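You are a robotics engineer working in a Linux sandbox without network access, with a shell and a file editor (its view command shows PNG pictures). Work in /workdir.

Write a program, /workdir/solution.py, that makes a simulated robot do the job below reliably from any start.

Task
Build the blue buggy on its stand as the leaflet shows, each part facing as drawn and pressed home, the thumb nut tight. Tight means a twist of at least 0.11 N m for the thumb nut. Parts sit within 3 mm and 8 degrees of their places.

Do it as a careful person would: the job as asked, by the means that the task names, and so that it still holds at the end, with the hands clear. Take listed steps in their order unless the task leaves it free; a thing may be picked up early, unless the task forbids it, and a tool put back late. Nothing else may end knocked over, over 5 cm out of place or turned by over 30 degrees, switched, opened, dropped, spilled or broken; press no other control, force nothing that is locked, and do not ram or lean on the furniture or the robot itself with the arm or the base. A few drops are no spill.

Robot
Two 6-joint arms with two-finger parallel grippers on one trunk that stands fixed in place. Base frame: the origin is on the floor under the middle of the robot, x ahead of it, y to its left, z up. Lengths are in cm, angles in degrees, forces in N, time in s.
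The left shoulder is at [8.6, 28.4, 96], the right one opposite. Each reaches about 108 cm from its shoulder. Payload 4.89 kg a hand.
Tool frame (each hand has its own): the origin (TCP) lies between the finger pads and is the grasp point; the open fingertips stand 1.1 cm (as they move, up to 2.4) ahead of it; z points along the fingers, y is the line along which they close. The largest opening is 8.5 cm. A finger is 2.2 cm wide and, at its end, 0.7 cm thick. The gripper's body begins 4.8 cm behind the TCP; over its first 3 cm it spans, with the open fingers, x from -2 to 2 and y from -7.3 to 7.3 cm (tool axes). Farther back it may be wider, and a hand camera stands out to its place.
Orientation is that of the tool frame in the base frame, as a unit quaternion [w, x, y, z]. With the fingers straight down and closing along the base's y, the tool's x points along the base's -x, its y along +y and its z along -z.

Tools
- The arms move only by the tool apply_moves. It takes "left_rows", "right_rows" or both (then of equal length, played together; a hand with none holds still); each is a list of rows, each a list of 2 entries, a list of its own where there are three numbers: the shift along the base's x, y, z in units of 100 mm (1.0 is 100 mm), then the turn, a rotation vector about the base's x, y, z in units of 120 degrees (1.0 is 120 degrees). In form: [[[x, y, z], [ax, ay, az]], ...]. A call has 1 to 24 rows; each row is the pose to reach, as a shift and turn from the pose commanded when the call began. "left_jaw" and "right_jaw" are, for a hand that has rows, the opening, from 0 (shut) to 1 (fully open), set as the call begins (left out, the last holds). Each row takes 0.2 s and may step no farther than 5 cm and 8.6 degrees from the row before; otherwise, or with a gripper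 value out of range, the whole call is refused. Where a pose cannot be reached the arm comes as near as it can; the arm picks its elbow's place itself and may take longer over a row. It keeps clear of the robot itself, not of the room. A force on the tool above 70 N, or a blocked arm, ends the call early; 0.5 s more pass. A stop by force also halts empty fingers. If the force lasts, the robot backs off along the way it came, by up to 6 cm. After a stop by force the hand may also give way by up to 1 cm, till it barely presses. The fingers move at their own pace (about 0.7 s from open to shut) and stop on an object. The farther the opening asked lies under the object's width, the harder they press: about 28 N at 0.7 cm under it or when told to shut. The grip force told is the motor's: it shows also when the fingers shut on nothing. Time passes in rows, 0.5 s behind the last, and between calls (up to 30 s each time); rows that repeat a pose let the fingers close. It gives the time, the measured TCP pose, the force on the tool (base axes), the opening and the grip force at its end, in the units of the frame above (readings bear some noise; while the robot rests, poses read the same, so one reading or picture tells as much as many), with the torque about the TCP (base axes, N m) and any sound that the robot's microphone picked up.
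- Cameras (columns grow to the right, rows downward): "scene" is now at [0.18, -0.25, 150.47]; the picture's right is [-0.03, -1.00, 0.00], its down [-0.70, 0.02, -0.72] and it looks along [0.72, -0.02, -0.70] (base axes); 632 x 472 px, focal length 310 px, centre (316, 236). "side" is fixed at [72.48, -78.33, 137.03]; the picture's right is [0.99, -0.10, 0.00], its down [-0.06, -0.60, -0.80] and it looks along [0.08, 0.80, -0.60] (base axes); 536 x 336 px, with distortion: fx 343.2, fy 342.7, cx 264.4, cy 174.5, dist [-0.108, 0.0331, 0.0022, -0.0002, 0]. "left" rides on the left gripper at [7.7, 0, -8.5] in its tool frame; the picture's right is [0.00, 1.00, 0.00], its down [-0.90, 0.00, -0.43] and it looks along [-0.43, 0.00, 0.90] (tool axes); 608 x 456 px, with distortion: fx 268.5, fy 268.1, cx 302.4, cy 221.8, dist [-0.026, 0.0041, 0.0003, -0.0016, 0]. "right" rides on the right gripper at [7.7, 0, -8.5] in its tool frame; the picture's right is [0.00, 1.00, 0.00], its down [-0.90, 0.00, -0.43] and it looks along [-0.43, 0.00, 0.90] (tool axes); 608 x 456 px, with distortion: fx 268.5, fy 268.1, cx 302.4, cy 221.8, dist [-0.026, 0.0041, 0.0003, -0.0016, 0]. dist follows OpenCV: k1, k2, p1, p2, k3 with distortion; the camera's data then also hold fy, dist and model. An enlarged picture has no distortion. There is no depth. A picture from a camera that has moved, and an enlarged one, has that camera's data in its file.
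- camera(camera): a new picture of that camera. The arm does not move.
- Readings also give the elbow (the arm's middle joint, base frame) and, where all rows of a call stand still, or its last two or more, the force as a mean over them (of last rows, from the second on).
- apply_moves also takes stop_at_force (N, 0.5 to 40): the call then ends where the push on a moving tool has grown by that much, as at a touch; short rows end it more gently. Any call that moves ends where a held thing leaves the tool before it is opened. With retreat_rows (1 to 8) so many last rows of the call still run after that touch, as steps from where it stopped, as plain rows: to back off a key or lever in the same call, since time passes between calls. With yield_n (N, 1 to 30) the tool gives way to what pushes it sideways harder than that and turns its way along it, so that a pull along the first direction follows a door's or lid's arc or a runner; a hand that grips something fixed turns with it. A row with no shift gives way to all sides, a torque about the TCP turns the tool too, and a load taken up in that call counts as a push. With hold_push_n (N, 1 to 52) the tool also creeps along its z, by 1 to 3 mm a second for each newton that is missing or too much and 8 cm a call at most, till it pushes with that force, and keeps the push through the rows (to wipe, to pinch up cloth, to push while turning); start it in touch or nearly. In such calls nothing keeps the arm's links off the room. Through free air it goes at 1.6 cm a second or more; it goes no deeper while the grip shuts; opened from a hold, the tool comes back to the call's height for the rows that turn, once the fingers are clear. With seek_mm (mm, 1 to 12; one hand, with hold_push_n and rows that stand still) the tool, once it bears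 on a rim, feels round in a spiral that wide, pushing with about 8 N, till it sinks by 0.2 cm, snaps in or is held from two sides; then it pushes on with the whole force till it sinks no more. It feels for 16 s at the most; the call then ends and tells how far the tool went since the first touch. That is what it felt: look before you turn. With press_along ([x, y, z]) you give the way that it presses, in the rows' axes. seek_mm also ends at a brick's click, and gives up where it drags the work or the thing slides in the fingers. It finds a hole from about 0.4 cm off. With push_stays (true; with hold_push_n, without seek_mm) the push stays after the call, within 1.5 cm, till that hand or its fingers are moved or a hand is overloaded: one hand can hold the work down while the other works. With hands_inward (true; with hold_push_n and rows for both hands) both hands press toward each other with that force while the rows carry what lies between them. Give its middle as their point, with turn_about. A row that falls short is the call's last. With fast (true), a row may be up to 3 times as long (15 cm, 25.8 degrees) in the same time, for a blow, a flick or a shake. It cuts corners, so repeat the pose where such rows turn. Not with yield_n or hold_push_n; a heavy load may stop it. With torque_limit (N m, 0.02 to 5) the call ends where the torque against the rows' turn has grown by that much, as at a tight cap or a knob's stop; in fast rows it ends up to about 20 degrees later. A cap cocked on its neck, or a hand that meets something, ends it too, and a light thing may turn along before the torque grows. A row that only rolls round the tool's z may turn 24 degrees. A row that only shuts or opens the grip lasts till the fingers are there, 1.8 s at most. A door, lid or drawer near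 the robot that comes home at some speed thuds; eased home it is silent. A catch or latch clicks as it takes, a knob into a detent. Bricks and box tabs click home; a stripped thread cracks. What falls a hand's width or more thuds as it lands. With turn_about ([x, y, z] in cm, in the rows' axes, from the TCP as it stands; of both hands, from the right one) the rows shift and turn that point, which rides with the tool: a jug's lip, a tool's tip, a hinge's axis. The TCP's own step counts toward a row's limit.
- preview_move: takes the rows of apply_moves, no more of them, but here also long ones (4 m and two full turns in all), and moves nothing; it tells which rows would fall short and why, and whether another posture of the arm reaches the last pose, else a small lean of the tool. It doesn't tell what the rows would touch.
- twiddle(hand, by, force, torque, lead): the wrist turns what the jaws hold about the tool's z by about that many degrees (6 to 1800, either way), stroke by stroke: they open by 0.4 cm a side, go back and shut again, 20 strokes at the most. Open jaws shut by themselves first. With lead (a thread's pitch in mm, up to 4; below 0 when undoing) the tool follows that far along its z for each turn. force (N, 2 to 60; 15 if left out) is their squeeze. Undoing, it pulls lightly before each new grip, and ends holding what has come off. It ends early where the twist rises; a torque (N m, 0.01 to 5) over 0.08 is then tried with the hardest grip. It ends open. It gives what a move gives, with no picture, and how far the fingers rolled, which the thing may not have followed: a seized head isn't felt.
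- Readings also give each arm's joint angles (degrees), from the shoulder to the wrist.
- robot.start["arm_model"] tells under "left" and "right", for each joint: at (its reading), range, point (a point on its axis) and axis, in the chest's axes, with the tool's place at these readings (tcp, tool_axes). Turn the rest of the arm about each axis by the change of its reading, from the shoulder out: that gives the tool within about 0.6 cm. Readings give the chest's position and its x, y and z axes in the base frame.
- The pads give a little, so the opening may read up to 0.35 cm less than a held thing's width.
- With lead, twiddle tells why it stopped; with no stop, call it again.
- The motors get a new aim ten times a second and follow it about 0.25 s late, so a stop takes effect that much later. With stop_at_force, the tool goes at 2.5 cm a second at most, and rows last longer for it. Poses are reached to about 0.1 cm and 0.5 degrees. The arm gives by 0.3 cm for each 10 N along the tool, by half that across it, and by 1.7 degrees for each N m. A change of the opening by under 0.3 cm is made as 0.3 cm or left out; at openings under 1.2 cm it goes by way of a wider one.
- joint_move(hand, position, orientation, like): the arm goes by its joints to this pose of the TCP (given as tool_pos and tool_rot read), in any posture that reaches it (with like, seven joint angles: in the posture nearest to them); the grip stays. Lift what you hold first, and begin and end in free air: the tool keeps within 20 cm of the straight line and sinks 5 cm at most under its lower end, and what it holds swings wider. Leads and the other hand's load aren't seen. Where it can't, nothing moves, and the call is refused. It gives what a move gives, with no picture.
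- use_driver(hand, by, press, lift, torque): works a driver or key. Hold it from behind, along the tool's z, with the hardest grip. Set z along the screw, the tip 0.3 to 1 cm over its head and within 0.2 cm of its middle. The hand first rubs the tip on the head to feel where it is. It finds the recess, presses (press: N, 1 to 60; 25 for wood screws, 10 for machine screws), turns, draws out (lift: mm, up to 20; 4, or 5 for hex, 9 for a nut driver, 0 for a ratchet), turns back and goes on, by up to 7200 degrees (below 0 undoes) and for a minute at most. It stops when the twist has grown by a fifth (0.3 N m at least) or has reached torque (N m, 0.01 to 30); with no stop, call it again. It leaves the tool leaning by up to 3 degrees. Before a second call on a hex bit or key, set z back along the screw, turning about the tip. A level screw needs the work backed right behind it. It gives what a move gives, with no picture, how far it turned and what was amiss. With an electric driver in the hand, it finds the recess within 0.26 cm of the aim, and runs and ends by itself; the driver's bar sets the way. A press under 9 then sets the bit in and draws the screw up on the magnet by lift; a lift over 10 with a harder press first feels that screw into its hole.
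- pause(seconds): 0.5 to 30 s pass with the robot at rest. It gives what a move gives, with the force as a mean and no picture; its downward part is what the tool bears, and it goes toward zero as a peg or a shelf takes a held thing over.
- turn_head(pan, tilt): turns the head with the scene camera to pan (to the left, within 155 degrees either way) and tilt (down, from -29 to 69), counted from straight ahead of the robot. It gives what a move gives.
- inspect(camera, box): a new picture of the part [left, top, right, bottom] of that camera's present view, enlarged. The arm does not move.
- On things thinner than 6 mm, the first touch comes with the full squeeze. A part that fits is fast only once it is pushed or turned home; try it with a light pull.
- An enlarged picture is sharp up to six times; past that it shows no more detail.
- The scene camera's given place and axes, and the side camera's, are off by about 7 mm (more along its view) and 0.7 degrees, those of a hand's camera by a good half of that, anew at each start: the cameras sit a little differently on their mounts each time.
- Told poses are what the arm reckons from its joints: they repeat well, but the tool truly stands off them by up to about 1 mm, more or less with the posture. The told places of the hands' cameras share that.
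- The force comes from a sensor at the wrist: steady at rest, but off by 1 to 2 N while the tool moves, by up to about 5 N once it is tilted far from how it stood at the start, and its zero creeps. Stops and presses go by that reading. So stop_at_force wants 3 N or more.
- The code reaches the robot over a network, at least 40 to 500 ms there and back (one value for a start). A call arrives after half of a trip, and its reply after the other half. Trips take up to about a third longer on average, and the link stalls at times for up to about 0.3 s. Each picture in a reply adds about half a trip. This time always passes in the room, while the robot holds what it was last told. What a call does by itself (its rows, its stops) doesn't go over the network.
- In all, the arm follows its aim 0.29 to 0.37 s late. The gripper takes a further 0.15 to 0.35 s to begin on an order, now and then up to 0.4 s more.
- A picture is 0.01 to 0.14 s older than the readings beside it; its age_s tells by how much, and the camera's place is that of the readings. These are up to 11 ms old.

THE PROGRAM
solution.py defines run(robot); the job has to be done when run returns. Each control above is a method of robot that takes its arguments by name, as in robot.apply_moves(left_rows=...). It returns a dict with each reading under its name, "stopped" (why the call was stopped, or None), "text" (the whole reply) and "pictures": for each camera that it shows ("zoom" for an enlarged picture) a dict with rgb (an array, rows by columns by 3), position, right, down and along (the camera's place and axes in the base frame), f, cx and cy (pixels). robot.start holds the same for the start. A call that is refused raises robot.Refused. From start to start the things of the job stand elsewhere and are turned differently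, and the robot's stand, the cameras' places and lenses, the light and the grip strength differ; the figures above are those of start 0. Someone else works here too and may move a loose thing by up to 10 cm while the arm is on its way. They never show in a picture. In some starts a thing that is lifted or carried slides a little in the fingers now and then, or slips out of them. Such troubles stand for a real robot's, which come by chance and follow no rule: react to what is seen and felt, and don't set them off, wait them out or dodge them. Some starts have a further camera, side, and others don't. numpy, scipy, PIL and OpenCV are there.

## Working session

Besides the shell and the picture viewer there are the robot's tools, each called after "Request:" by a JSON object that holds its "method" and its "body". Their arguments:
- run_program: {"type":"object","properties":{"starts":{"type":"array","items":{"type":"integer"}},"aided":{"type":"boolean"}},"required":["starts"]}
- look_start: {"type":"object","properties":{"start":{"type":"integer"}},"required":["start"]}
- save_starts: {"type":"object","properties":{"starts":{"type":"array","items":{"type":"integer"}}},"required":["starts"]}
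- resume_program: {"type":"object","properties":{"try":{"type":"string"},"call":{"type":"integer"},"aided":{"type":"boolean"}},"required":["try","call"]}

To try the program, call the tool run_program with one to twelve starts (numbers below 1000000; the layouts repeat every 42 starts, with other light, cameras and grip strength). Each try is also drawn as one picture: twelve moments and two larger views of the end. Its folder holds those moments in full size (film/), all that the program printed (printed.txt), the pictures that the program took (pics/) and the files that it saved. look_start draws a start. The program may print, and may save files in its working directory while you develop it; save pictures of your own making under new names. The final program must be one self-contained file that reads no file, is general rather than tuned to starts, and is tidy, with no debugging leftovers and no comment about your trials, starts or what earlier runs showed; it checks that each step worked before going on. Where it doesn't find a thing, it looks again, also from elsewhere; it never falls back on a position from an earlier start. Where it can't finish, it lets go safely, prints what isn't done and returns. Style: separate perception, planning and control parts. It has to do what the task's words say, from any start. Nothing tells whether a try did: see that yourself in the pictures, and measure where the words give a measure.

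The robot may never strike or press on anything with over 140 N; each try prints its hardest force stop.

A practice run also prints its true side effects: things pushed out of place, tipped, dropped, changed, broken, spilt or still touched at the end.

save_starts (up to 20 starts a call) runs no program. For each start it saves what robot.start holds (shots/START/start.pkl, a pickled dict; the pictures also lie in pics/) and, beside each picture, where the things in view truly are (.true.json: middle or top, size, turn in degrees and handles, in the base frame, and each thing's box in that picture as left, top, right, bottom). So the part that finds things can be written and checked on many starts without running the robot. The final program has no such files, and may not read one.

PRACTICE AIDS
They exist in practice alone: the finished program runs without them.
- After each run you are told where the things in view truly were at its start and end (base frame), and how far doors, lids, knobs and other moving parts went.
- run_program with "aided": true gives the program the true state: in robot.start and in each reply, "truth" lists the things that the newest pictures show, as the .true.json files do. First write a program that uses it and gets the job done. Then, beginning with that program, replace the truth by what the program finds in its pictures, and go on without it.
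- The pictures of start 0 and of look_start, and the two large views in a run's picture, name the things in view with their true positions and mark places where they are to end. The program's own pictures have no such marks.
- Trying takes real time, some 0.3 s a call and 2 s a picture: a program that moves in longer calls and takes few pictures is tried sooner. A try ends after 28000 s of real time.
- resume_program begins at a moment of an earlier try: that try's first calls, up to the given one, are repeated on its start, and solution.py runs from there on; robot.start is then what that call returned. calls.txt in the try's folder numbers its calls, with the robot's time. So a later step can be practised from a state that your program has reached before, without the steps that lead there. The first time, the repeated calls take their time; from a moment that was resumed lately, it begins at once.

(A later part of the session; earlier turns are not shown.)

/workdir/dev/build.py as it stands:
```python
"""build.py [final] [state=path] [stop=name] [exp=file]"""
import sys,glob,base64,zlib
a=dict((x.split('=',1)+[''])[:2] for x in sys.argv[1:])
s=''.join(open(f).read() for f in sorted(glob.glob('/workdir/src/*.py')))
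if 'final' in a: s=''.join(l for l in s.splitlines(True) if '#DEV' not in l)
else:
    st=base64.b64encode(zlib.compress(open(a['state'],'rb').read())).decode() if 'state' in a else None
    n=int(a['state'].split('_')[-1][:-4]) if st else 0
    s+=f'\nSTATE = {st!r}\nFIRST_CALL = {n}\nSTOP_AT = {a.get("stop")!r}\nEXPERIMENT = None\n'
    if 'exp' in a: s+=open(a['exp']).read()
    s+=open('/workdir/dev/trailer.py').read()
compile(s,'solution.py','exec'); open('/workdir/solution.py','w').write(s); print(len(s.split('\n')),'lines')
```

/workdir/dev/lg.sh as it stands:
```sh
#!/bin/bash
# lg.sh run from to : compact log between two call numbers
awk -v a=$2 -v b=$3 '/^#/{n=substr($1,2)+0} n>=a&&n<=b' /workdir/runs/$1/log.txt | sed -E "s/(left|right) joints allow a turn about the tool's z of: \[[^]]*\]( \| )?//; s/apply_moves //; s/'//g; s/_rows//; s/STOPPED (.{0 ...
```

```bash
cd /workdir && python3 dev/build.py
```

```text
2980 lines
```

Request:
{"method": "run_program", "body": {"starts": [134,133,88,137,108,62,103,64,68,57,90,69]}}

```text
start 134: the program ran to its end; ended at 1491 s after 633 calls; force stops 0; side effects: none; picture: runs/023_start134/film.png
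truly, at the start (base frame, cm): gear motor middle [87.5, 26.0, 75.7], turned 172.0 degrees; gear motor middle [85.9, -25.9, 75.7], turned 4.0 degrees; motor clamp middle [72.3, 24.5, 75.8], turned -93.0 degrees; buggy wheel middle [87.0, 15.6, 77.4], turned 1.0 degrees; head lamp middle [69.1, 12.2, 75.3], turned 34.0 degrees; buggy wheel middle [86.0, -15.5, 77.4], turned 4.0 degrees; head lamp middle [68.8, -8.2, 74.9], turned 96.0 degrees; thumb nut middle [76.9, -21.1, 75.3], turned 14.0 degrees; orange battery pack middle [67.6, -18.4, 75.5], turned -168.0 degrees; kit controller middle [79.8, 25.6, 76.2], turned -93.0 degrees; driver shield middle [83.4, -34.6, 75.1], turned -21.0 degrees; distance sensor middle [80.1, 13.6, 75.3], turned -130.0 degrees; plug-in receiver middle [89.4, -31.8, 74.7], turned 86.0 degrees; chassis parts card middle [80.3, 20.5, 75.1], turned -93.0 degrees; power parts card middle [79.0, -20.0, 74.8], turned -90.0 degrees; buggy chassis middle [78.3, 0.0, 79.8], turned -90.0 degrees
truly, at the end (base frame, cm): gear motor middle [81.3, 4.4, 79.8], turned 101.0 degrees; gear motor middle [81.3, -4.4, 79.8], turned 80.0 degrees; motor clamp middle [82.2, 0.0, 81.3], turned -90.0 degrees; buggy wheel middle [83.4, 6.2, 79.8], turned -180.0 degrees; head lamp middle [69.8, 3.7, 80.3], turned -90.0 degrees; buggy wheel middle [83.4, -6.2, 79.8], turned 147.0 degrees; head lamp middle [69.8, -3.9, 80.3], turned -89.0 degrees; thumb nut middle [82.3, 0.0, 82.5], turned 60.0 degrees; orange battery pack middle [86.7, 0.0, 80.1], turned -90.0 degrees; kit controller middle [74.7, 0.0, 80.0], turned -90.0 degrees; driver shield middle [74.7, -0.1, 81.0], turned -89.0 degrees; distance sensor middle [69.4, -0.2, 80.4], turned -89.0 degrees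; plug-in receiver middle [78.9, 0.0, 80.4], turned -90.0 degrees
[441] distance sensor: the right arm fell short (None)
[508] right lamp: it has slipped out of the fingers
[633] The buggy is built.
calls 633 pictures 174 real 2449

start 133: the program ran to its end; ended at 1467 s after 632 calls; force stops 0; side effects: none; picture: runs/023_start133/film.png
truly, at the start (base frame, cm): gear motor middle [83.9, 25.3, 75.7], turned 177.0 degrees; gear motor middle [85.9, -25.9, 75.7], turned 3.0 degrees; motor clamp middle [68.9, 22.4, 75.8], turned -88.0 degrees; buggy wheel middle [84.3, 14.9, 77.4], turned 6.0 degrees; head lamp middle [70.9, 11.1, 75.3], turned 43.0 degrees; buggy wheel middle [86.0, -15.5, 77.4], turned 4.0 degrees; head lamp middle [66.4, -17.4, 74.7], turned -152.0 degrees; thumb nut middle [74.4, -8.1, 75.1], turned -3.0 degrees; orange battery pack middle [78.5, -15.2, 76.0], turned -90.0 degrees; kit controller middle [76.2, 24.2, 76.2], turned -88.0 degrees; driver shield middle [75.1, -34.8, 75.1], turned -172.0 degrees; distance sensor middle [85.0, 9.8, 75.3], turned 163.0 degrees; plug-in receiver middle [92.0, -25.3, 74.7], turned 55.0 degrees; chassis parts card middle [77.2, 19.2, 75.1], turned -88.0 degrees; power parts card middle [79.0, -20.0, 74.8], turned -90.0 degrees; buggy chassis middle [78.3, 0.0, 79.8], turned -90.0 degrees
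truly, at the end (base frame, cm): gear motor middle [81.3, 4.3, 79.8], turned 100.0 degrees; gear motor middle [81.3, -4.5, 79.8], turned 80.0 degrees; motor clamp middle [82.3, 0.0, 81.3], turned 90.0 degrees; buggy wheel middle [83.4, 6.2, 79.8], turned 180.0 degrees; head lamp middle [69.8, 3.7, 80.3], turned -90.0 degrees; buggy wheel middle [83.4, -6.3, 79.8], turned 0.0 degrees; head lamp middle [69.8, -3.9, 80.3], turned -90.0 degrees; thumb nut middle [82.3, 0.0, 82.5], turned 37.0 degrees; orange battery pack middle [86.7, 0.0, 80.1], turned -89.0 degrees; kit controller middle [74.7, 0.0, 80.0], turned -90.0 degrees; driver shield middle [74.7, -0.1, 81.0], turned -89.0 degrees; distance sensor middle [69.4, -0.1, 80.4], turned -89.0 degrees; plug-in receiver middle [78.9, -0.1, 80.4], turned -90.0 degrees
[632] The buggy is built.
calls 632 pictures 171 real 2535

start 88: the program ran to its end; ended at 1327 s after 639 calls; force stops 0; side effects: none; picture: runs/023_start88/film.png
truly, at the start (base frame, cm): gear motor middle [85.2, 20.5, 75.7], turned 173.0 degrees; gear motor middle [85.9, -30.9, 75.7], turned 3.0 degrees; motor clamp middle [70.1, 18.4, 75.8], turned -91.0 degrees; buggy wheel middle [85.2, 10.1, 77.4], turned 4.0 degrees; head lamp middle [89.4, 24.4, 75.3], turned 170.0 degrees; buggy wheel middle [86.0, -20.5, 77.4], turned 4.0 degrees; head lamp middle [75.1, -13.5, 74.7], turned 14.0 degrees; thumb nut middle [66.4, -20.4, 75.0], turned 23.0 degrees; orange battery pack middle [78.5, -20.2, 76.0], turned -90.0 degrees; kit controller middle [77.5, 19.8, 76.2], turned -91.0 degrees; driver shield middle [79.2, -40.0, 75.1], turned 167.0 degrees; distance sensor middle [76.9, 10.3, 76.6], turned -91.0 degrees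; plug-in receiver middle [65.9, -35.0, 74.7], turned 130.0 degrees; chassis parts card middle [78.2, 14.7, 75.1], turned -91.0 degrees; buggy chassis middle [78.3, -5.0, 79.8], turned -90.0 degrees
truly, at the end (base frame, cm): gear motor middle [81.2, -0.6, 79.8], turned 101.0 degrees; gear motor middle [81.2, -9.4, 79.8], turned 80.0 degrees; motor clamp middle [82.2, -5.0, 81.3], turned -90.0 degrees; buggy wheel middle [83.3, 1.2, 79.8], turned -180.0 degrees; head lamp middle [69.7, -1.3, 80.3], turned -90.0 degrees; buggy wheel middle [83.3, -11.2, 79.8], turned 0.0 degrees; head lamp middle [69.8, -8.9, 80.3], turned -91.0 degrees; thumb nut middle [82.2, -5.0, 82.5], turned 23.0 degrees; orange battery pack middle [86.6, -5.0, 80.1], turned -90.0 degrees; kit controller middle [74.6, -5.0, 80.0], turned -90.0 degrees; driver shield middle [74.6, -5.1, 81.0], turned -89.0 degrees; distance sensor middle [69.3, -5.1, 80.4], turned -89.0 degrees; plug-in receiver middle [78.8, -5.0, 80.4], turned -89.0 degrees
[313] driver shield: it has slipped out of the fingers
[639] The buggy is built.
calls 639 pictures 178 real 2301

start 137: the program ran to its end; ended at 1648 s after 728 calls; force stops 0; side effects: none; picture: runs/023_start137/film.png
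truly, at the start (base frame, cm): gear motor middle [88.4, 31.3, 75.7], turned 169.0 degrees; gear motor middle [90.9, -20.9, 75.7], turned 2.0 degrees; motor clamp middle [73.1, 30.5, 75.8], turned -96.0 degrees; buggy wheel middle [87.4, 20.9, 77.4], turned -1.0 degrees; head lamp middle [73.7, 19.3, 75.3], turned 60.0 degrees; buggy wheel middle [91.0, -10.5, 77.4], turned 4.0 degrees; head lamp middle [73.9, -3.1, 74.7], turned 86.0 degrees; thumb nut middle [94.4, -14.4, 75.3], turned 96.0 degrees; orange battery pack middle [93.9, -4.6, 75.5], turned 168.0 degrees; kit controller middle [80.6, 31.3, 76.2], turned -96.0 degrees; driver shield middle [73.9, -26.4, 75.1], turned 82.0 degrees; distance sensor middle [87.7, 26.0, 75.3], turned -152.0 degrees; plug-in receiver middle [92.3, -27.0, 74.7], turned -171.0 degrees; power parts card middle [84.0, -15.0, 74.8], turned -90.0 degrees; chassis parts card middle [80.9, 26.1, 75.1], turned -96.0 degrees
truly, at the end (base frame, cm): gear motor middle [86.3, 9.3, 79.8], turned 100.0 degrees; gear motor middle [86.3, 0.5, 79.8], turned 80.0 degrees; motor clamp middle [87.3, 4.9, 81.3], turned -90.0 degrees; buggy wheel middle [88.4, 11.1, 79.8], turned 180.0 degrees; head lamp middle [74.8, 8.7, 80.3], turned -89.0 degrees; buggy wheel middle [88.4, -1.3, 79.8], turned 0.0 degrees; head lamp middle [74.8, 1.1, 80.3], turned -90.0 degrees; thumb nut middle [87.3, 4.9, 82.5], turned -162.0 degrees; orange battery pack middle [91.7, 4.9, 80.1], turned -90.0 degrees; kit controller middle [79.7, 5.0, 80.0], turned -90.0 degrees; driver shield middle [79.7, 4.9, 81.0], turned -91.0 degrees; distance sensor middle [74.4, 4.9, 80.5], turned -90.0 degrees; plug-in receiver middle [83.9, 4.9, 80.4], turned -90.0 degrees
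[534] distance sensor: the left arm fell short (None)
[541] distance sensor: the left arm fell short (None)
[548] distance sensor: the left arm fell short (None)
[555] distance sensor: the left arm fell short (None)
[562] distance sensor: the left arm fell short (None)
[728] The buggy is built.
calls 728 pictures 195 real 2620

start 108: the program ran to its end; ended at 1481 s after 631 calls; force stops 0; side effects: none; picture: runs/023_start108/film.png
truly, at the start (base frame, cm): gear motor middle [87.1, 26.4, 75.7], turned 172.0 degrees; gear motor middle [85.9, -25.9, 75.7], turned 4.0 degrees; motor clamp middle [72.0, 24.7, 75.8], turned -93.0 degrees; buggy wheel middle [86.8, 16.1, 77.4], turned 2.0 degrees; head lamp middle [71.9, 10.2, 74.7], turned 142.0 degrees; buggy wheel middle [86.0, -15.5, 77.4], turned 4.0 degrees; head lamp middle [86.4, -21.1, 75.3], turned 123.0 degrees; thumb nut middle [73.9, -13.0, 75.3], turned -62.0 degrees; orange battery pack middle [66.5, -14.7, 75.4], turned 128.0 degrees; kit controller middle [79.4, 26.0, 76.2], turned -93.0 degrees; driver shield middle [77.5, -31.1, 75.3], turned -2.0 degrees; distance sensor middle [76.4, 18.1, 75.4], turned 68.0 degrees; plug-in receiver middle [72.8, -23.5, 75.3], turned 16.0 degrees; chassis parts card middle [80.0, 20.9, 75.1], turned -93.0 degrees
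truly, at the end (base frame, cm): gear motor middle [81.3, 4.3, 79.8], turned 100.0 degrees; gear motor middle [81.3, -4.5, 79.8], turned 79.0 degrees; motor clamp middle [82.3, -0.1, 81.3], turned 90.0 degrees; buggy wheel middle [83.4, 6.1, 79.8], turned 179.0 degrees; head lamp middle [69.8, 3.7, 80.3], turned -91.0 degrees; buggy wheel middle [83.3, -6.3, 79.8], turned 0.0 degrees; head lamp middle [69.8, -3.8, 80.3], turned -89.0 degrees; thumb nut middle [82.3, -0.1, 82.5], turned 19.0 degrees; orange battery pack middle [86.7, -0.1, 80.1], turned -90.0 degrees; kit controller middle [74.7, 0.0, 80.0], turned -90.0 degrees; driver shield middle [74.7, -0.1, 81.0], turned -91.0 degrees; distance sensor middle [69.4, -0.1, 80.4], turned -90.0 degrees; plug-in receiver middle [78.9, 0.0, 80.4], turned -90.0 degrees
[564] left lamp: it has slipped out of the fingers
[631] The buggy is built.
calls 631 pictures 168 real 2435

start 62: the program ran to its end; ended at 1335 s after 611 calls; force stops 0; side effects: none; picture: runs/023_start62/film.png
truly, at the start (base frame, cm): gear motor middle [86.3, 19.8, 75.7], turned 177.0 degrees; gear motor middle [85.9, -30.9, 75.7], turned 2.0 degrees; motor clamp middle [71.3, 16.9, 75.8], turned -88.0 degrees; buggy wheel middle [86.8, 9.5, 77.4], turned 7.0 degrees; head lamp middle [66.7, 4.8, 74.7], turned -72.0 degrees; buggy wheel middle [86.0, -20.5, 77.4], turned 4.0 degrees; head lamp middle [77.9, -13.7, 74.7], turned 155.0 degrees; thumb nut middle [67.8, -24.0, 75.3], turned 138.0 degrees; orange battery pack middle [68.3, -17.6, 75.5], turned 85.0 degrees; kit controller middle [78.6, 18.8, 76.2], turned -88.0 degrees; driver shield middle [77.5, -37.7, 75.1], turned -117.0 degrees; distance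 sensor middle [78.5, 9.2, 76.6], turned -88.0 degrees; plug-in receiver middle [67.0, -37.5, 74.7], turned -130.0 degrees; power parts card middle [79.0, -25.0, 74.8], turned -90.0 degrees; chassis parts card middle [79.6, 13.7, 75.1], turned -88.0 degrees; buggy chassis middle [78.3, -5.0, 79.8], turned -90.0 degrees
truly, at the end (base frame, cm): gear motor middle [81.3, -0.7, 79.8], turned 100.0 degrees; gear motor middle [81.3, -9.5, 79.8], turned 80.0 degrees; motor clamp middle [82.3, -5.1, 81.3], turned 90.0 degrees; buggy wheel middle [83.4, 1.1, 79.8], turned 180.0 degrees; head lamp middle [69.8, -1.3, 80.3], turned -89.0 degrees; buggy wheel middle [83.4, -11.3, 79.8], turned 177.0 degrees; head lamp middle [69.8, -8.9, 80.3], turned -91.0 degrees; thumb nut middle [82.2, -5.1, 82.5], turned 140.0 degrees; orange battery pack middle [86.6, -5.1, 80.1], turned -90.0 degrees; kit controller middle [74.6, -5.0, 80.0], turned -90.0 degrees; driver shield middle [74.6, -5.1, 81.0], turned -90.0 degrees; distance sensor middle [69.4, -5.1, 80.4], turned -90.0 degrees; plug-in receiver middle [78.8, -5.1, 80.4], turned -90.0 degrees
[611] The buggy is built.
calls 611 pictures 168 real 2353

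start 103: the program ran to its end; ended at 1315 s after 613 calls; force stops 0; side effects: none; picture: runs/023_start103/film.png
truly, at the start (base frame, cm): gear motor middle [87.7, 25.9, 75.7], turned 166.0 degrees; gear motor middle [87.9, -27.0, 75.7], turned -1.0 degrees; motor clamp middle [72.4, 25.7, 75.8], turned -98.0 degrees; buggy wheel middle [86.3, 15.6, 77.4], turned -4.0 degrees; head lamp middle [93.0, 15.3, 74.7], turned -16.0 degrees; buggy wheel middle [89.0, -16.7, 77.4], turned -1.0 degrees; head lamp middle [76.4, -8.8, 74.7], turned 9.0 degrees; thumb nut middle [77.5, -13.7, 75.3], turned -90.0 degrees; orange battery pack middle [81.4, -20.5, 75.5], turned 158.0 degrees; kit controller middle [80.0, 26.2, 76.2], turned -98.0 degrees; driver shield middle [87.5, -32.5, 75.3], turned -169.0 degrees; distance sensor middle [77.9, 14.4, 75.7], turned 28.0 degrees; plug-in receiver middle [77.3, -32.0, 74.7], turned 125.0 degrees; buggy chassis middle [78.3, 0.0, 79.8], turned -90.0 degrees; power parts card middle [81.6, -20.4, 74.8], turned -96.0 degrees; build stand middle [79.0, 0.0, 76.5], turned -90.0 degrees
truly, at the end (base frame, cm): gear motor middle [81.3, 4.3, 79.8], turned 100.0 degrees; gear motor middle [81.3, -4.4, 79.8], turned 80.0 degrees; motor clamp middle [82.3, -0.1, 81.3], turned -90.0 degrees; buggy wheel middle [83.4, 6.1, 79.8], turned -180.0 degrees; head lamp middle [69.8, 3.7, 80.3], turned -91.0 degrees; buggy wheel middle [83.4, -6.3, 79.8], turned 0.0 degrees; head lamp middle [69.8, -3.9, 80.3], turned -90.0 degrees; thumb nut middle [82.3, -0.1, 82.5], turned 120.0 degrees; orange battery pack middle [86.7, -0.1, 80.1], turned -90.0 degrees; kit controller middle [74.7, 0.0, 80.0], turned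 -90.0 degrees; driver shield middle [74.7, -0.1, 81.0], turned -90.0 degrees; distance sensor middle [69.4, -0.1, 80.4], turned -89.0 degrees; plug-in receiver middle [78.9, -0.1, 80.4], turned -90.0 degrees
[543] left lamp: it has shifted in the fingers
[613] The buggy is built.
calls 613 pictures 168 real 2322

start 64: the program ran to its end; ended at 1420 s after 658 calls; force stops 0; side effects: none; picture: runs/023_start64/film.png
truly, at the start (base frame, cm): gear motor middle [90.9, 20.9, 75.7], turned 174.0 degrees; gear motor middle [90.9, -30.9, 75.7], turned 2.0 degrees; motor clamp middle [75.8, 18.5, 75.8], turned -90.0 degrees; buggy wheel middle [91.0, 10.5, 77.4], turned 5.0 degrees; head lamp middle [96.8, 20.1, 74.7], turned 89.0 degrees; buggy wheel middle [91.0, -20.5, 77.4], turned 4.0 degrees; head lamp middle [71.5, -16.7, 74.8], turned 153.0 degrees; thumb nut middle [84.9, -22.9, 75.3], turned -40.0 degrees; orange battery pack middle [90.8, -16.1, 75.5], turned 12.0 degrees; kit controller middle [83.2, 20.1, 76.2], turned -90.0 degrees; driver shield middle [83.2, -30.2, 76.1], turned -90.0 degrees; distance sensor middle [87.9, 4.2, 74.7], turned 11.0 degrees; plug-in receiver middle [97.1, -37.4, 74.7], turned 140.0 degrees; buggy chassis middle [83.3, -5.0, 79.8], turned -90.0 degrees; power parts card middle [84.0, -25.0, 74.8], turned -90.0 degrees; build stand middle [84.0, -5.0, 76.5], turned -90.0 degrees
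truly, at the end (base frame, cm): gear motor middle [86.2, -0.7, 79.8], turned 102.0 degrees; gear motor middle [86.4, -9.4, 79.8], turned 80.0 degrees; motor clamp middle [87.3, -5.0, 81.3], turned 91.0 degrees; buggy wheel middle [88.3, 1.2, 79.8], turned -179.0 degrees; head lamp middle [74.8, -1.4, 80.3], turned -90.0 degrees; buggy wheel middle [88.5, -11.2, 79.8], turned 1.0 degrees; head lamp middle [74.9, -8.9, 80.3], turned -90.0 degrees; thumb nut middle [87.3, -5.0, 82.5], turned 122.0 degrees; orange battery pack middle [91.7, -5.0, 80.1], turned -90.0 degrees; kit controller middle [79.7, -5.0, 80.0], turned -90.0 degrees; driver shield middle [79.7, -5.1, 81.0], turned -90.0 degrees; distance sensor middle [74.4, -5.1, 80.4], turned -89.0 degrees; plug-in receiver middle [83.9, -5.0, 80.4], turned -90.0 degrees
[516] left lamp: the fingers shut on something of another width
[527] left lamp: the fingers shut on something of another width
[564] left lamp: it has slipped out of the fingers
[658] The buggy is built.
calls 658 pictures 183 real 2449

start 68: the program ran to its end; ended at 1403 s after 625 calls; force stops 0; side effects: none; picture: runs/023_start68/film.png
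truly, at the start (base frame, cm): gear motor middle [91.4, 31.2, 75.7], turned 172.0 degrees; gear motor middle [90.9, -20.9, 75.7], turned 5.0 degrees; motor clamp middle [76.2, 29.5, 75.8], turned -93.0 degrees; buggy wheel middle [91.0, 20.8, 77.4], turned 2.0 degrees; head lamp middle [97.2, 35.4, 74.7], turned 78.0 degrees; buggy wheel middle [91.0, -10.5, 77.4], turned 5.0 degrees; head lamp middle [75.2, -10.4, 75.3], turned -177.0 degrees; thumb nut middle [71.7, -14.8, 74.8], turned -176.0 degrees; orange battery pack middle [92.0, -16.2, 75.5], turned -3.0 degrees; kit controller middle [83.7, 30.8, 76.2], turned -93.0 degrees; driver shield middle [88.4, -27.8, 75.1], turned -89.0 degrees; distance sensor middle [80.5, 17.6, 75.3], turned -30.0 degrees; plug-in receiver middle [99.1, -25.3, 74.7], turned 162.0 degrees; power parts card middle [84.0, -15.0, 74.8], turned -90.0 degrees; buggy chassis middle [83.3, 5.0, 79.8], turned -90.0 degrees; build stand middle [84.0, 5.0, 76.5], turned -90.0 degrees
truly, at the end (base frame, cm): gear motor middle [86.3, 9.5, 79.8], turned -92.0 degrees; gear motor middle [86.4, 0.7, 79.8], turned 83.0 degrees; motor clamp middle [87.4, 5.1, 81.3], turned -90.0 degrees; buggy wheel middle [88.4, 11.3, 79.8], turned -179.0 degrees; head lamp middle [74.8, 8.8, 80.3], turned -90.0 degrees; buggy wheel middle [88.5, -1.1, 79.8], turned 1.0 degrees; head lamp middle [74.9, 1.2, 80.3], turned -90.0 degrees; thumb nut middle [87.3, 5.1, 82.4], turned 128.0 degrees; orange battery pack middle [91.7, 5.1, 80.1], turned -90.0 degrees; kit controller middle [79.7, 5.1, 80.0], turned -90.0 degrees; driver shield middle [79.7, 5.0, 81.0], turned -89.0 degrees; distance sensor middle [74.5, 5.0, 80.4], turned -89.0 degrees; plug-in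 receiver middle [83.9, 5.1, 80.4], turned -90.0 degrees
[491] right lamp: the fingers shut on something of another width
[625] The buggy is built.
calls 625 pictures 174 real 2407

start 57: the program ran to its end; ended at 1781 s after 787 calls; force stops 0; side effects: none; picture: runs/023_start57/film.png
truly, at the start (base frame, cm): gear motor middle [85.9, 20.3, 75.7], turned 172.0 degrees; gear motor middle [85.9, -30.9, 75.7], turned 1.0 degrees; motor clamp middle [70.7, 18.6, 75.8], turned -93.0 degrees; buggy wheel middle [85.6, 9.9, 77.4], turned 2.0 degrees; head lamp middle [66.4, 22.3, 74.9], turned -151.0 degrees; buggy wheel middle [86.0, -20.5, 77.4], turned 4.0 degrees; head lamp middle [66.3, -23.5, 75.4], turned -106.0 degrees; thumb nut middle [89.9, -15.5, 75.3], turned 39.0 degrees; orange battery pack middle [77.4, -16.7, 75.5], turned -117.0 degrees; kit controller middle [78.2, 19.8, 76.2], turned -93.0 degrees; driver shield middle [77.2, -36.1, 75.3], turned 0.0 degrees; distance sensor middle [77.3, 10.2, 76.6], turned -93.0 degrees; plug-in receiver middle [69.5, -37.7, 74.7], turned -166.0 degrees; chassis parts card middle [78.8, 14.7, 75.1], turned -93.0 degrees; buggy chassis middle [78.3, -5.0, 79.8], turned -90.0 degrees; power parts card middle [79.0, -25.0, 74.8], turned -90.0 degrees
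truly, at the end (base frame, cm): gear motor middle [81.3, -0.7, 79.8], turned 100.0 degrees; gear motor middle [81.2, -9.4, 79.8], turned 79.0 degrees; motor clamp middle [82.2, -5.0, 81.3], turned 90.0 degrees; buggy wheel middle [83.4, 1.2, 79.8], turned -180.0 degrees; head lamp middle [69.8, -1.2, 80.3], turned -88.0 degrees; buggy wheel middle [83.3, -11.3, 79.8], turned 0.0 degrees; head lamp middle [69.8, -8.9, 80.3], turned -90.0 degrees; thumb nut middle [82.3, -5.0, 82.5], turned -19.0 degrees; orange battery pack middle [86.7, -5.0, 80.1], turned -90.0 degrees; kit controller middle [74.7, -4.9, 80.0], turned -90.0 degrees; driver shield middle [74.7, -5.0, 81.0], turned -90.0 degrees; distance sensor middle [69.4, -5.1, 80.4], turned -90.0 degrees; plug-in receiver middle [80.6, -5.0, 79.4], turned -90.0 degrees
[457] receiver: it doesn't show in its place
[465] receiver: the fingers can't get at it
[475] receiver: the fingers can't get at it
[484] receiver: the fingers can't get at it
[493] receiver: the fingers can't get at it
[503] receiver: the fingers can't get at it
[512] receiver: the fingers can't get at it
[522] receiver: the fingers can't get at it
[531] receiver: the fingers can't get at it
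[541] receiver: the fingers can't get at it
[551] receiver: the fingers can't get at it
[561] receiver: the fingers can't get at it
[571] receiver: the fingers can't get at it
[581] receiver: the fingers can't get at it
[590] receiver: the fingers can't get at it
[600] receiver: the fingers can't get at it
[609] receiver: the fingers can't get at it
[618] receiver: the fingers can't get at it
[628] receiver: the fingers can't get at it
[628] GAVE UP the receiver couldn't be put on
[660] right lamp: the fingers can't get at it
[698] left lamp: the fingers shut on something of another width
[787] Not done: receiver.
calls 787 pictures 218 real 2958

start 90: the program ran to its end; ended at 1584 s after 723 calls; force stops 0; side effects: none; picture: runs/023_start90/film.png
truly, at the start (base frame, cm): gear motor middle [85.9, 30.1, 75.7], turned 169.0 degrees; gear motor middle [88.9, -22.2, 75.7], turned -4.0 degrees; motor clamp middle [70.6, 29.2, 75.8], turned -96.0 degrees; buggy wheel middle [85.0, 19.7, 77.4], turned -1.0 degrees; head lamp middle [63.6, 21.6, 74.7], turned 59.0 degrees; buggy wheel middle [90.2, -11.9, 77.4], turned -3.0 degrees; head lamp middle [90.7, -4.9, 74.8], turned 121.0 degrees; thumb nut middle [85.6, -5.1, 75.1], turned 100.0 degrees; orange battery pack middle [78.6, -10.0, 75.5], turned 106.0 degrees; kit controller middle [78.1, 30.1, 76.2], turned -96.0 degrees; driver shield middle [87.8, -28.1, 75.3], turned -77.0 degrees; distance sensor middle [76.1, 18.7, 75.8], turned 12.0 degrees; plug-in receiver middle [68.0, -31.0, 74.7], turned 158.0 degrees; power parts card middle [82.7, -15.5, 74.8], turned -97.0 degrees; chassis parts card middle [78.4, 24.9, 75.1], turned -96.0 degrees; buggy chassis middle [78.3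, 5.0, 79.8], turned -90.0 degrees
truly, at the end (base frame, cm): gear motor middle [81.4, 9.3, 79.8], turned 97.0 degrees; gear motor middle [81.2, 0.5, 79.8], turned -88.0 degrees; motor clamp middle [82.3, 5.0, 81.3], turned 90.0 degrees; buggy wheel middle [83.5, 11.1, 79.8], turned 179.0 degrees; head lamp middle [69.8, 8.8, 80.3], turned -91.0 degrees; buggy wheel middle [83.3, -1.3, 79.8], turned -3.0 degrees; head lamp middle [69.8, 1.2, 80.3], turned -91.0 degrees; thumb nut middle [82.3, 4.9, 82.4], turned 67.0 degrees; orange battery pack middle [86.7, 4.9, 80.1], turned -90.0 degrees; kit controller middle [74.7, 5.1, 80.0], turned -91.0 degrees; driver shield middle [74.7, 5.0, 81.0], turned -90.0 degrees; distance sensor middle [69.4, 5.0, 80.4], turned -88.0 degrees; plug-in receiver middle [78.9, 5.0, 80.4], turned -90.0 degrees
[723] The buggy is built.
calls 723 pictures 192 real 2755

start 69: the program ran to its end; ended at 1529 s after 592 calls; force stops 0; side effects: none; picture: runs/023_start69/film.png
truly, at the start (base frame, cm): gear motor middle [83.0, 24.6, 75.7], turned 178.0 degrees; gear motor middle [85.8, -26.0, 75.7], turned 3.0 degrees; motor clamp middle [68.0, 21.5, 75.8], turned -87.0 degrees; buggy wheel middle [83.5, 14.2, 77.4], turned 7.0 degrees; head lamp middle [65.9, 9.2, 75.3], turned -167.0 degrees; buggy wheel middle [86.0, -15.6, 77.4], turned 4.0 degrees; head lamp middle [70.2, -20.6, 75.3], turned -84.0 degrees; thumb nut middle [74.4, -18.1, 75.3], turned 174.0 degrees; orange battery pack middle [78.5, -15.2, 76.0], turned -91.0 degrees; kit controller middle [75.3, 23.5, 76.2], turned -87.0 degrees; driver shield middle [95.5, -25.3, 75.1], turned 138.0 degrees; distance sensor middle [75.3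, 11.7, 75.7], turned 7.0 degrees; plug-in receiver middle [72.0, -28.7, 75.3], turned 44.0 degrees; buggy chassis middle [78.3, 0.0, 79.8], turned -90.0 degrees; power parts card middle [79.0, -20.0, 74.8], turned -91.0 degrees; build stand middle [79.0, 0.0, 76.5], turned -90.0 degrees
truly, at the end (base frame, cm): gear motor middle [81.3, 4.5, 79.8], turned -92.0 degrees; gear motor middle [81.4, -4.3, 79.8], turned 83.0 degrees; motor clamp middle [82.4, 0.1, 81.3], turned -90.0 degrees; buggy wheel middle [83.4, 6.3, 79.8], turned -179.0 degrees; head lamp middle [69.8, 3.8, 80.3], turned -89.0 degrees; buggy wheel middle [83.5, -6.1, 79.8], turned 1.0 degrees; head lamp middle [69.9, -3.8, 80.3], turned -89.0 degrees; thumb nut middle [82.3, 0.1, 82.4], turned 58.0 degrees; orange battery pack middle [86.7, 0.2, 80.1], turned -90.0 degrees; kit controller middle [74.7, 0.1, 80.0], turned -89.0 degrees; driver shield middle [74.7, 0.1, 81.0], turned -89.0 degrees; distance sensor middle [69.5, 0.0, 80.4], turned -89.0 degrees; plug-in receiver middle [78.9, 0.1, 80.5], turned -89.0 degrees
[592] The buggy is built.
calls 592 pictures 162 real 2610
```

```bash
cd /workdir; dev/lg.sh 023_start57 430 466 235 | grep -v "None inspect" | head -60
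```

```text
#430 998.4 {right: 3} -> [74.64, -26.36, 80.21] F[-0.6, -0.1, -1.5] gap 3.15  
   FIT pick receiver [431] e0.82 p0.27 n391 [ 73.19 -24.    75.25] up [-1.   -0.   -0.02] [-0.05  0.02  0.05 -0.61 -0.51  0.42]
#432 999.7 {right: 2} -> [74.51, -26.25, 79.22] F[-0.8, 0.3, -1.3] gap 3.15  
#433 1001.8 {right: 7, stop_at_force: 5} -> [74.5, -26.3, 76.85] F[-0.5, -0.2, -1.0] gap 3.15  
#434 1003.1 {right: 1, right_jaw: 0.0} -> [74.5, -26.3, 76.85] F[-0.2, -0.2, -1.1] gap 2.61  
#435 1004.9 {right: 5} -> [74.58, -26.28, 80.31] F[-0.3, 0.1, -2.0] gap 2.61  
   FIT find_in_hand receiver [436] e0.73 p0.38 n324 [ 73.31 -24.06  78.55] up [-1.   -0.    0.07] [ 0.12 -0.08 -0.18 -4.7  -2.72  0.09]
   PLACE slot=True [78.8  -5.01 80.85] up [ 0. -0.  1.] tilt 25
#437 1007.1 {right: 2} -> [74.55, -26.31, 86.27] F[-0.6, 0.0, -1.4] gap 2.61  
#438 1010.2 {right: 12} -> [76.78, -8.66, 86.35] F[0.3, 0.9, -1.6] gap 2.61  
#439 1011.5 {right: 3} -> [77.19, -5.06, 86.31] F[1.0, 1.0, -2.4] gap 2.61  
#440 1012.8 {right: 2, stop_at_force: 10} -> [77.21, -5.03, 84.82] F[1.2, 1.2, -1.8] gap 2.61  
   FIT find_in_hand receiver [441] e0.66 p0.61 n324 [78.87 -4.98 82.2 ] up [ 0.01 -0.    1.  ] [ 0.08 -0.    0.07 -0.19 -0.21 -0.05]
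   FIT find_in_hand receiver [442] e0.67 p0.60 n324 [78.91 -4.97 82.17] up [ 0.01 -0.    1.  ] [ 0.04  0.   -0.02 -0.01 -0.19 -0.06]
   FIT _line_up chassis [442] e0.79 p0.66 n192 [78.39 -4.9  80.55] up [0. 0. 1.] [ 0.09  0.11 -0.01  0.01 -0.01  0.  ]
#443 1015.3 {right: 2} -> [77.19, -4.96, 83.92] F[0.9, 1.5, -2.0] gap 2.61  
#444 1017.6 {right: 8, stop_at_force: 4} -> [77.2, -4.97, 83.19] F[0.7, 2.8, 1.5] gap 2.61  
PRINT receiver left 0.18
#445 1021.5 {stop_at_force: 12, right: 24} -> [77.18, -4.96, 83.19] F[1.1, 1.6, -0.5] gap 2.61 STOPPED stopped in row 17 (right hand): force
PRINT receiver force 12 False left 0.18
#446 1025.4 {stop_at_force: 16, right: 24} -> [77.19, -4.93, 83.18] F[1.8, 1.5, -0.5] gap 2.61 STOPPED stopped in row 17 (right hand): force
PRINT receiver force 16 False left 0.17
#447 1029.7 {stop_at_force: 20, right: 24} -> [77.16, -4.94, 83.17] F[2.0, 1.2, -1.5] gap 2.61 STOPPED stopped in row 19 (right hand): force
PRINT receiver force 20 False left 0.16
#448 1034.4 {stop_at_force: 25, right: 24} -> [77.12, -4.95, 83.01] F[1.6, 1.6, 1.3] gap 2.61 STOPPED stopped in row 21 (right hand): force
PRINT receiver force 25 False left -0.00
#449 1039.4 {stop_at_force: 32, right: 24} -> [77.12, -4.93, 83.0] F[1.9, 1.6, 1.6] gap 2.61 STOPPED stopped in row 22 (right hand): force
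PRINT receiver force 32 False left -0.01
   FIT find_in_hand receiver [450] e0.81 p0.46 n188 [79.   -4.83 80.52] up [0.12 0.   0.99] [ 0.11  0.    0.13  0.04 -5.9  -0.09]
   MISFIT receiver [0.1  0.12 6.85] [ 0.06  0.06  0.1   0.13 -6.84 -0.16]
#451 1041.3 {right: 1, right_jaw: 0.4} -> [77.13, -4.98, 82.88] F[1.5, 1.1, -2.0] gap 3.48  
#452 1043.0 {right: 5} -> [77.08, -4.98, 86.25] F[1.0, 1.5, -2.1] gap 3.48  
#453 1045.3 {right: 3, right_jaw: 1.0} -> [74.56, -4.9, 92.16] F[0.3, 1.0, -1.4] gap 8.52  
#455 1048.6 {right: 12, right_jaw: 1.0} -> [79.15, -8.24, 92.18] F[0.0, 1.0, -0.7] gap 8.52  
#456 1049.9 {right: 3} -> [80.26, -9.05, 92.17] F[0.2, 0.6, -1.3] gap 8.52  
   FIT track_chassis chassis [454, 457] e0.73 p0.50 n405 [78.4  -5.   80.47] up [ 0. -0.  1.] [ 0.11  0.01 -0.09 -0.13 -0.29  0.29]
   FIT _check receiver [454, 457] e0.32 p0.21 n519 [78.91 -4.83 80.07] up [ 0.08 -0.    1.  ] [-0.07  0.01 -0.45 -0.37  2.51 -0.43]
   FIT _check receiver [454, 457] e0.34 p0.24 n552 [78.94 -4.88 79.96] up [ 0.   -0.03  1.  ] [ 0.04  0.13 -0.37 -1.7   0.06 -1.08]
PRINT receiver: it doesnt show in its place
== locate receiver
#458 1051.5 {right: 1, right_jaw: 1.0} -> [80.23, -9.05, 92.19] F[-0.1, 0.7, -1.2] gap 8.52  
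#460 1054.8 {right: 12, right_jaw: 1.0} -> [75.77, -5.69, 92.25] F[0.1, 0.7, -1.1] gap 8.52  
#461 1056.1 {right: 3} -> [74.61, -4.93, 92.25] F[0.5, 0.7, -1.2] gap 8.52  
   FIT find_near receiver [459, 462] e0.82 p0.70 n577 [80.65 -4.9  79.3 ] up [ 1.   -0.   -0.01] [   2.13   -0.06   -1.65 -119.75    0.12 -133.91]
#463 1061.4 {right: 12, right_jaw: 1.0} -> [80.34, -6.21, 91.48] F[-0.1, 1.0, -0.5] gap 8.52  
#464 1063.9 {right: 9} -> [84.48, -6.97, 90.97] F[-0.6, 0.8, -0.2] gap 8.52  
   FIT find_near receiver [459, 462, 465] e0.82 p0.70 n586 [80.65 -4.9  79.3 ] up [ 1.   -0.   -0.01] [ 0.    0.   -0.    0.04 -0.04  0.01]
   MISFIT receiver [ -1.13   1.86 179.61] [   2.28    0.11   -1.56 -127.49   -0.16 -126.54]
   PICK receiver None
PRINT receiver: the fingers cant get at it
== locate receiver
#466 1073.8 {right: 12, right_jaw: 1.0} -> [78.94, -7.9, 91.02] F[0.4, 1.2, -1.4] gap 8.52  
```

```bash
cd /workdir; wc -l src/*.py; grep -n "def \|^class " src/52_build.py
```

```text
    18 src/00_head.py
   272 src/05_geometry.py
   398 src/10_kit.py
   204 src/20_views.py
   191 src/22_search.py
   314 src/24_world.py
   152 src/30_kinematics.py
   371 src/32_grasps.py
   101 src/34_routes.py
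   240 src/40_control.py
   184 src/50_scout.py
   406 src/52_build.py
  2851 total
3:class Carrier:
6:    def __init__(self, world, arms, planner):
10:    def pick(self, part):
48:    def nudge(self, part):
63:    def see_load(self, hand, view=None):
81:    def carry(self, hand, due=True):
101:    def lay_down(self, hand, where):
109:    def release(self, hand):
115:    def lift_off(self, hand):
118:    def put_back(self, hand):
132:class Fitter:
140:    def __init__(self, link, world, arms, planner, scout, carrier):
145:    def insert(self, hand, where):
169:    def _enter(self, hand, home, way, width):
187:    def _line_up(self, hand, place):
205:    def _has_entered(self, hand, chassis):
214:    def _drive(self, hand, part, home, snaps):
218:        def press(force):
232:    def _tighten(self, hand, part):
240:    def _back_up(self, hand, part):
253:    def withdraw(self):
260:    def check(self, part):
276:    def _press(self, part):
293:    def _retighten(self, part):
302:class Builder:
307:    def __init__(self, robot):
315:    def install(self, part):
331:    def _advance(self, part):
347:    def make_room(self, wheel):
363:    def review(self, part):
373:    def let_go(self):
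381:def run(robot):
```

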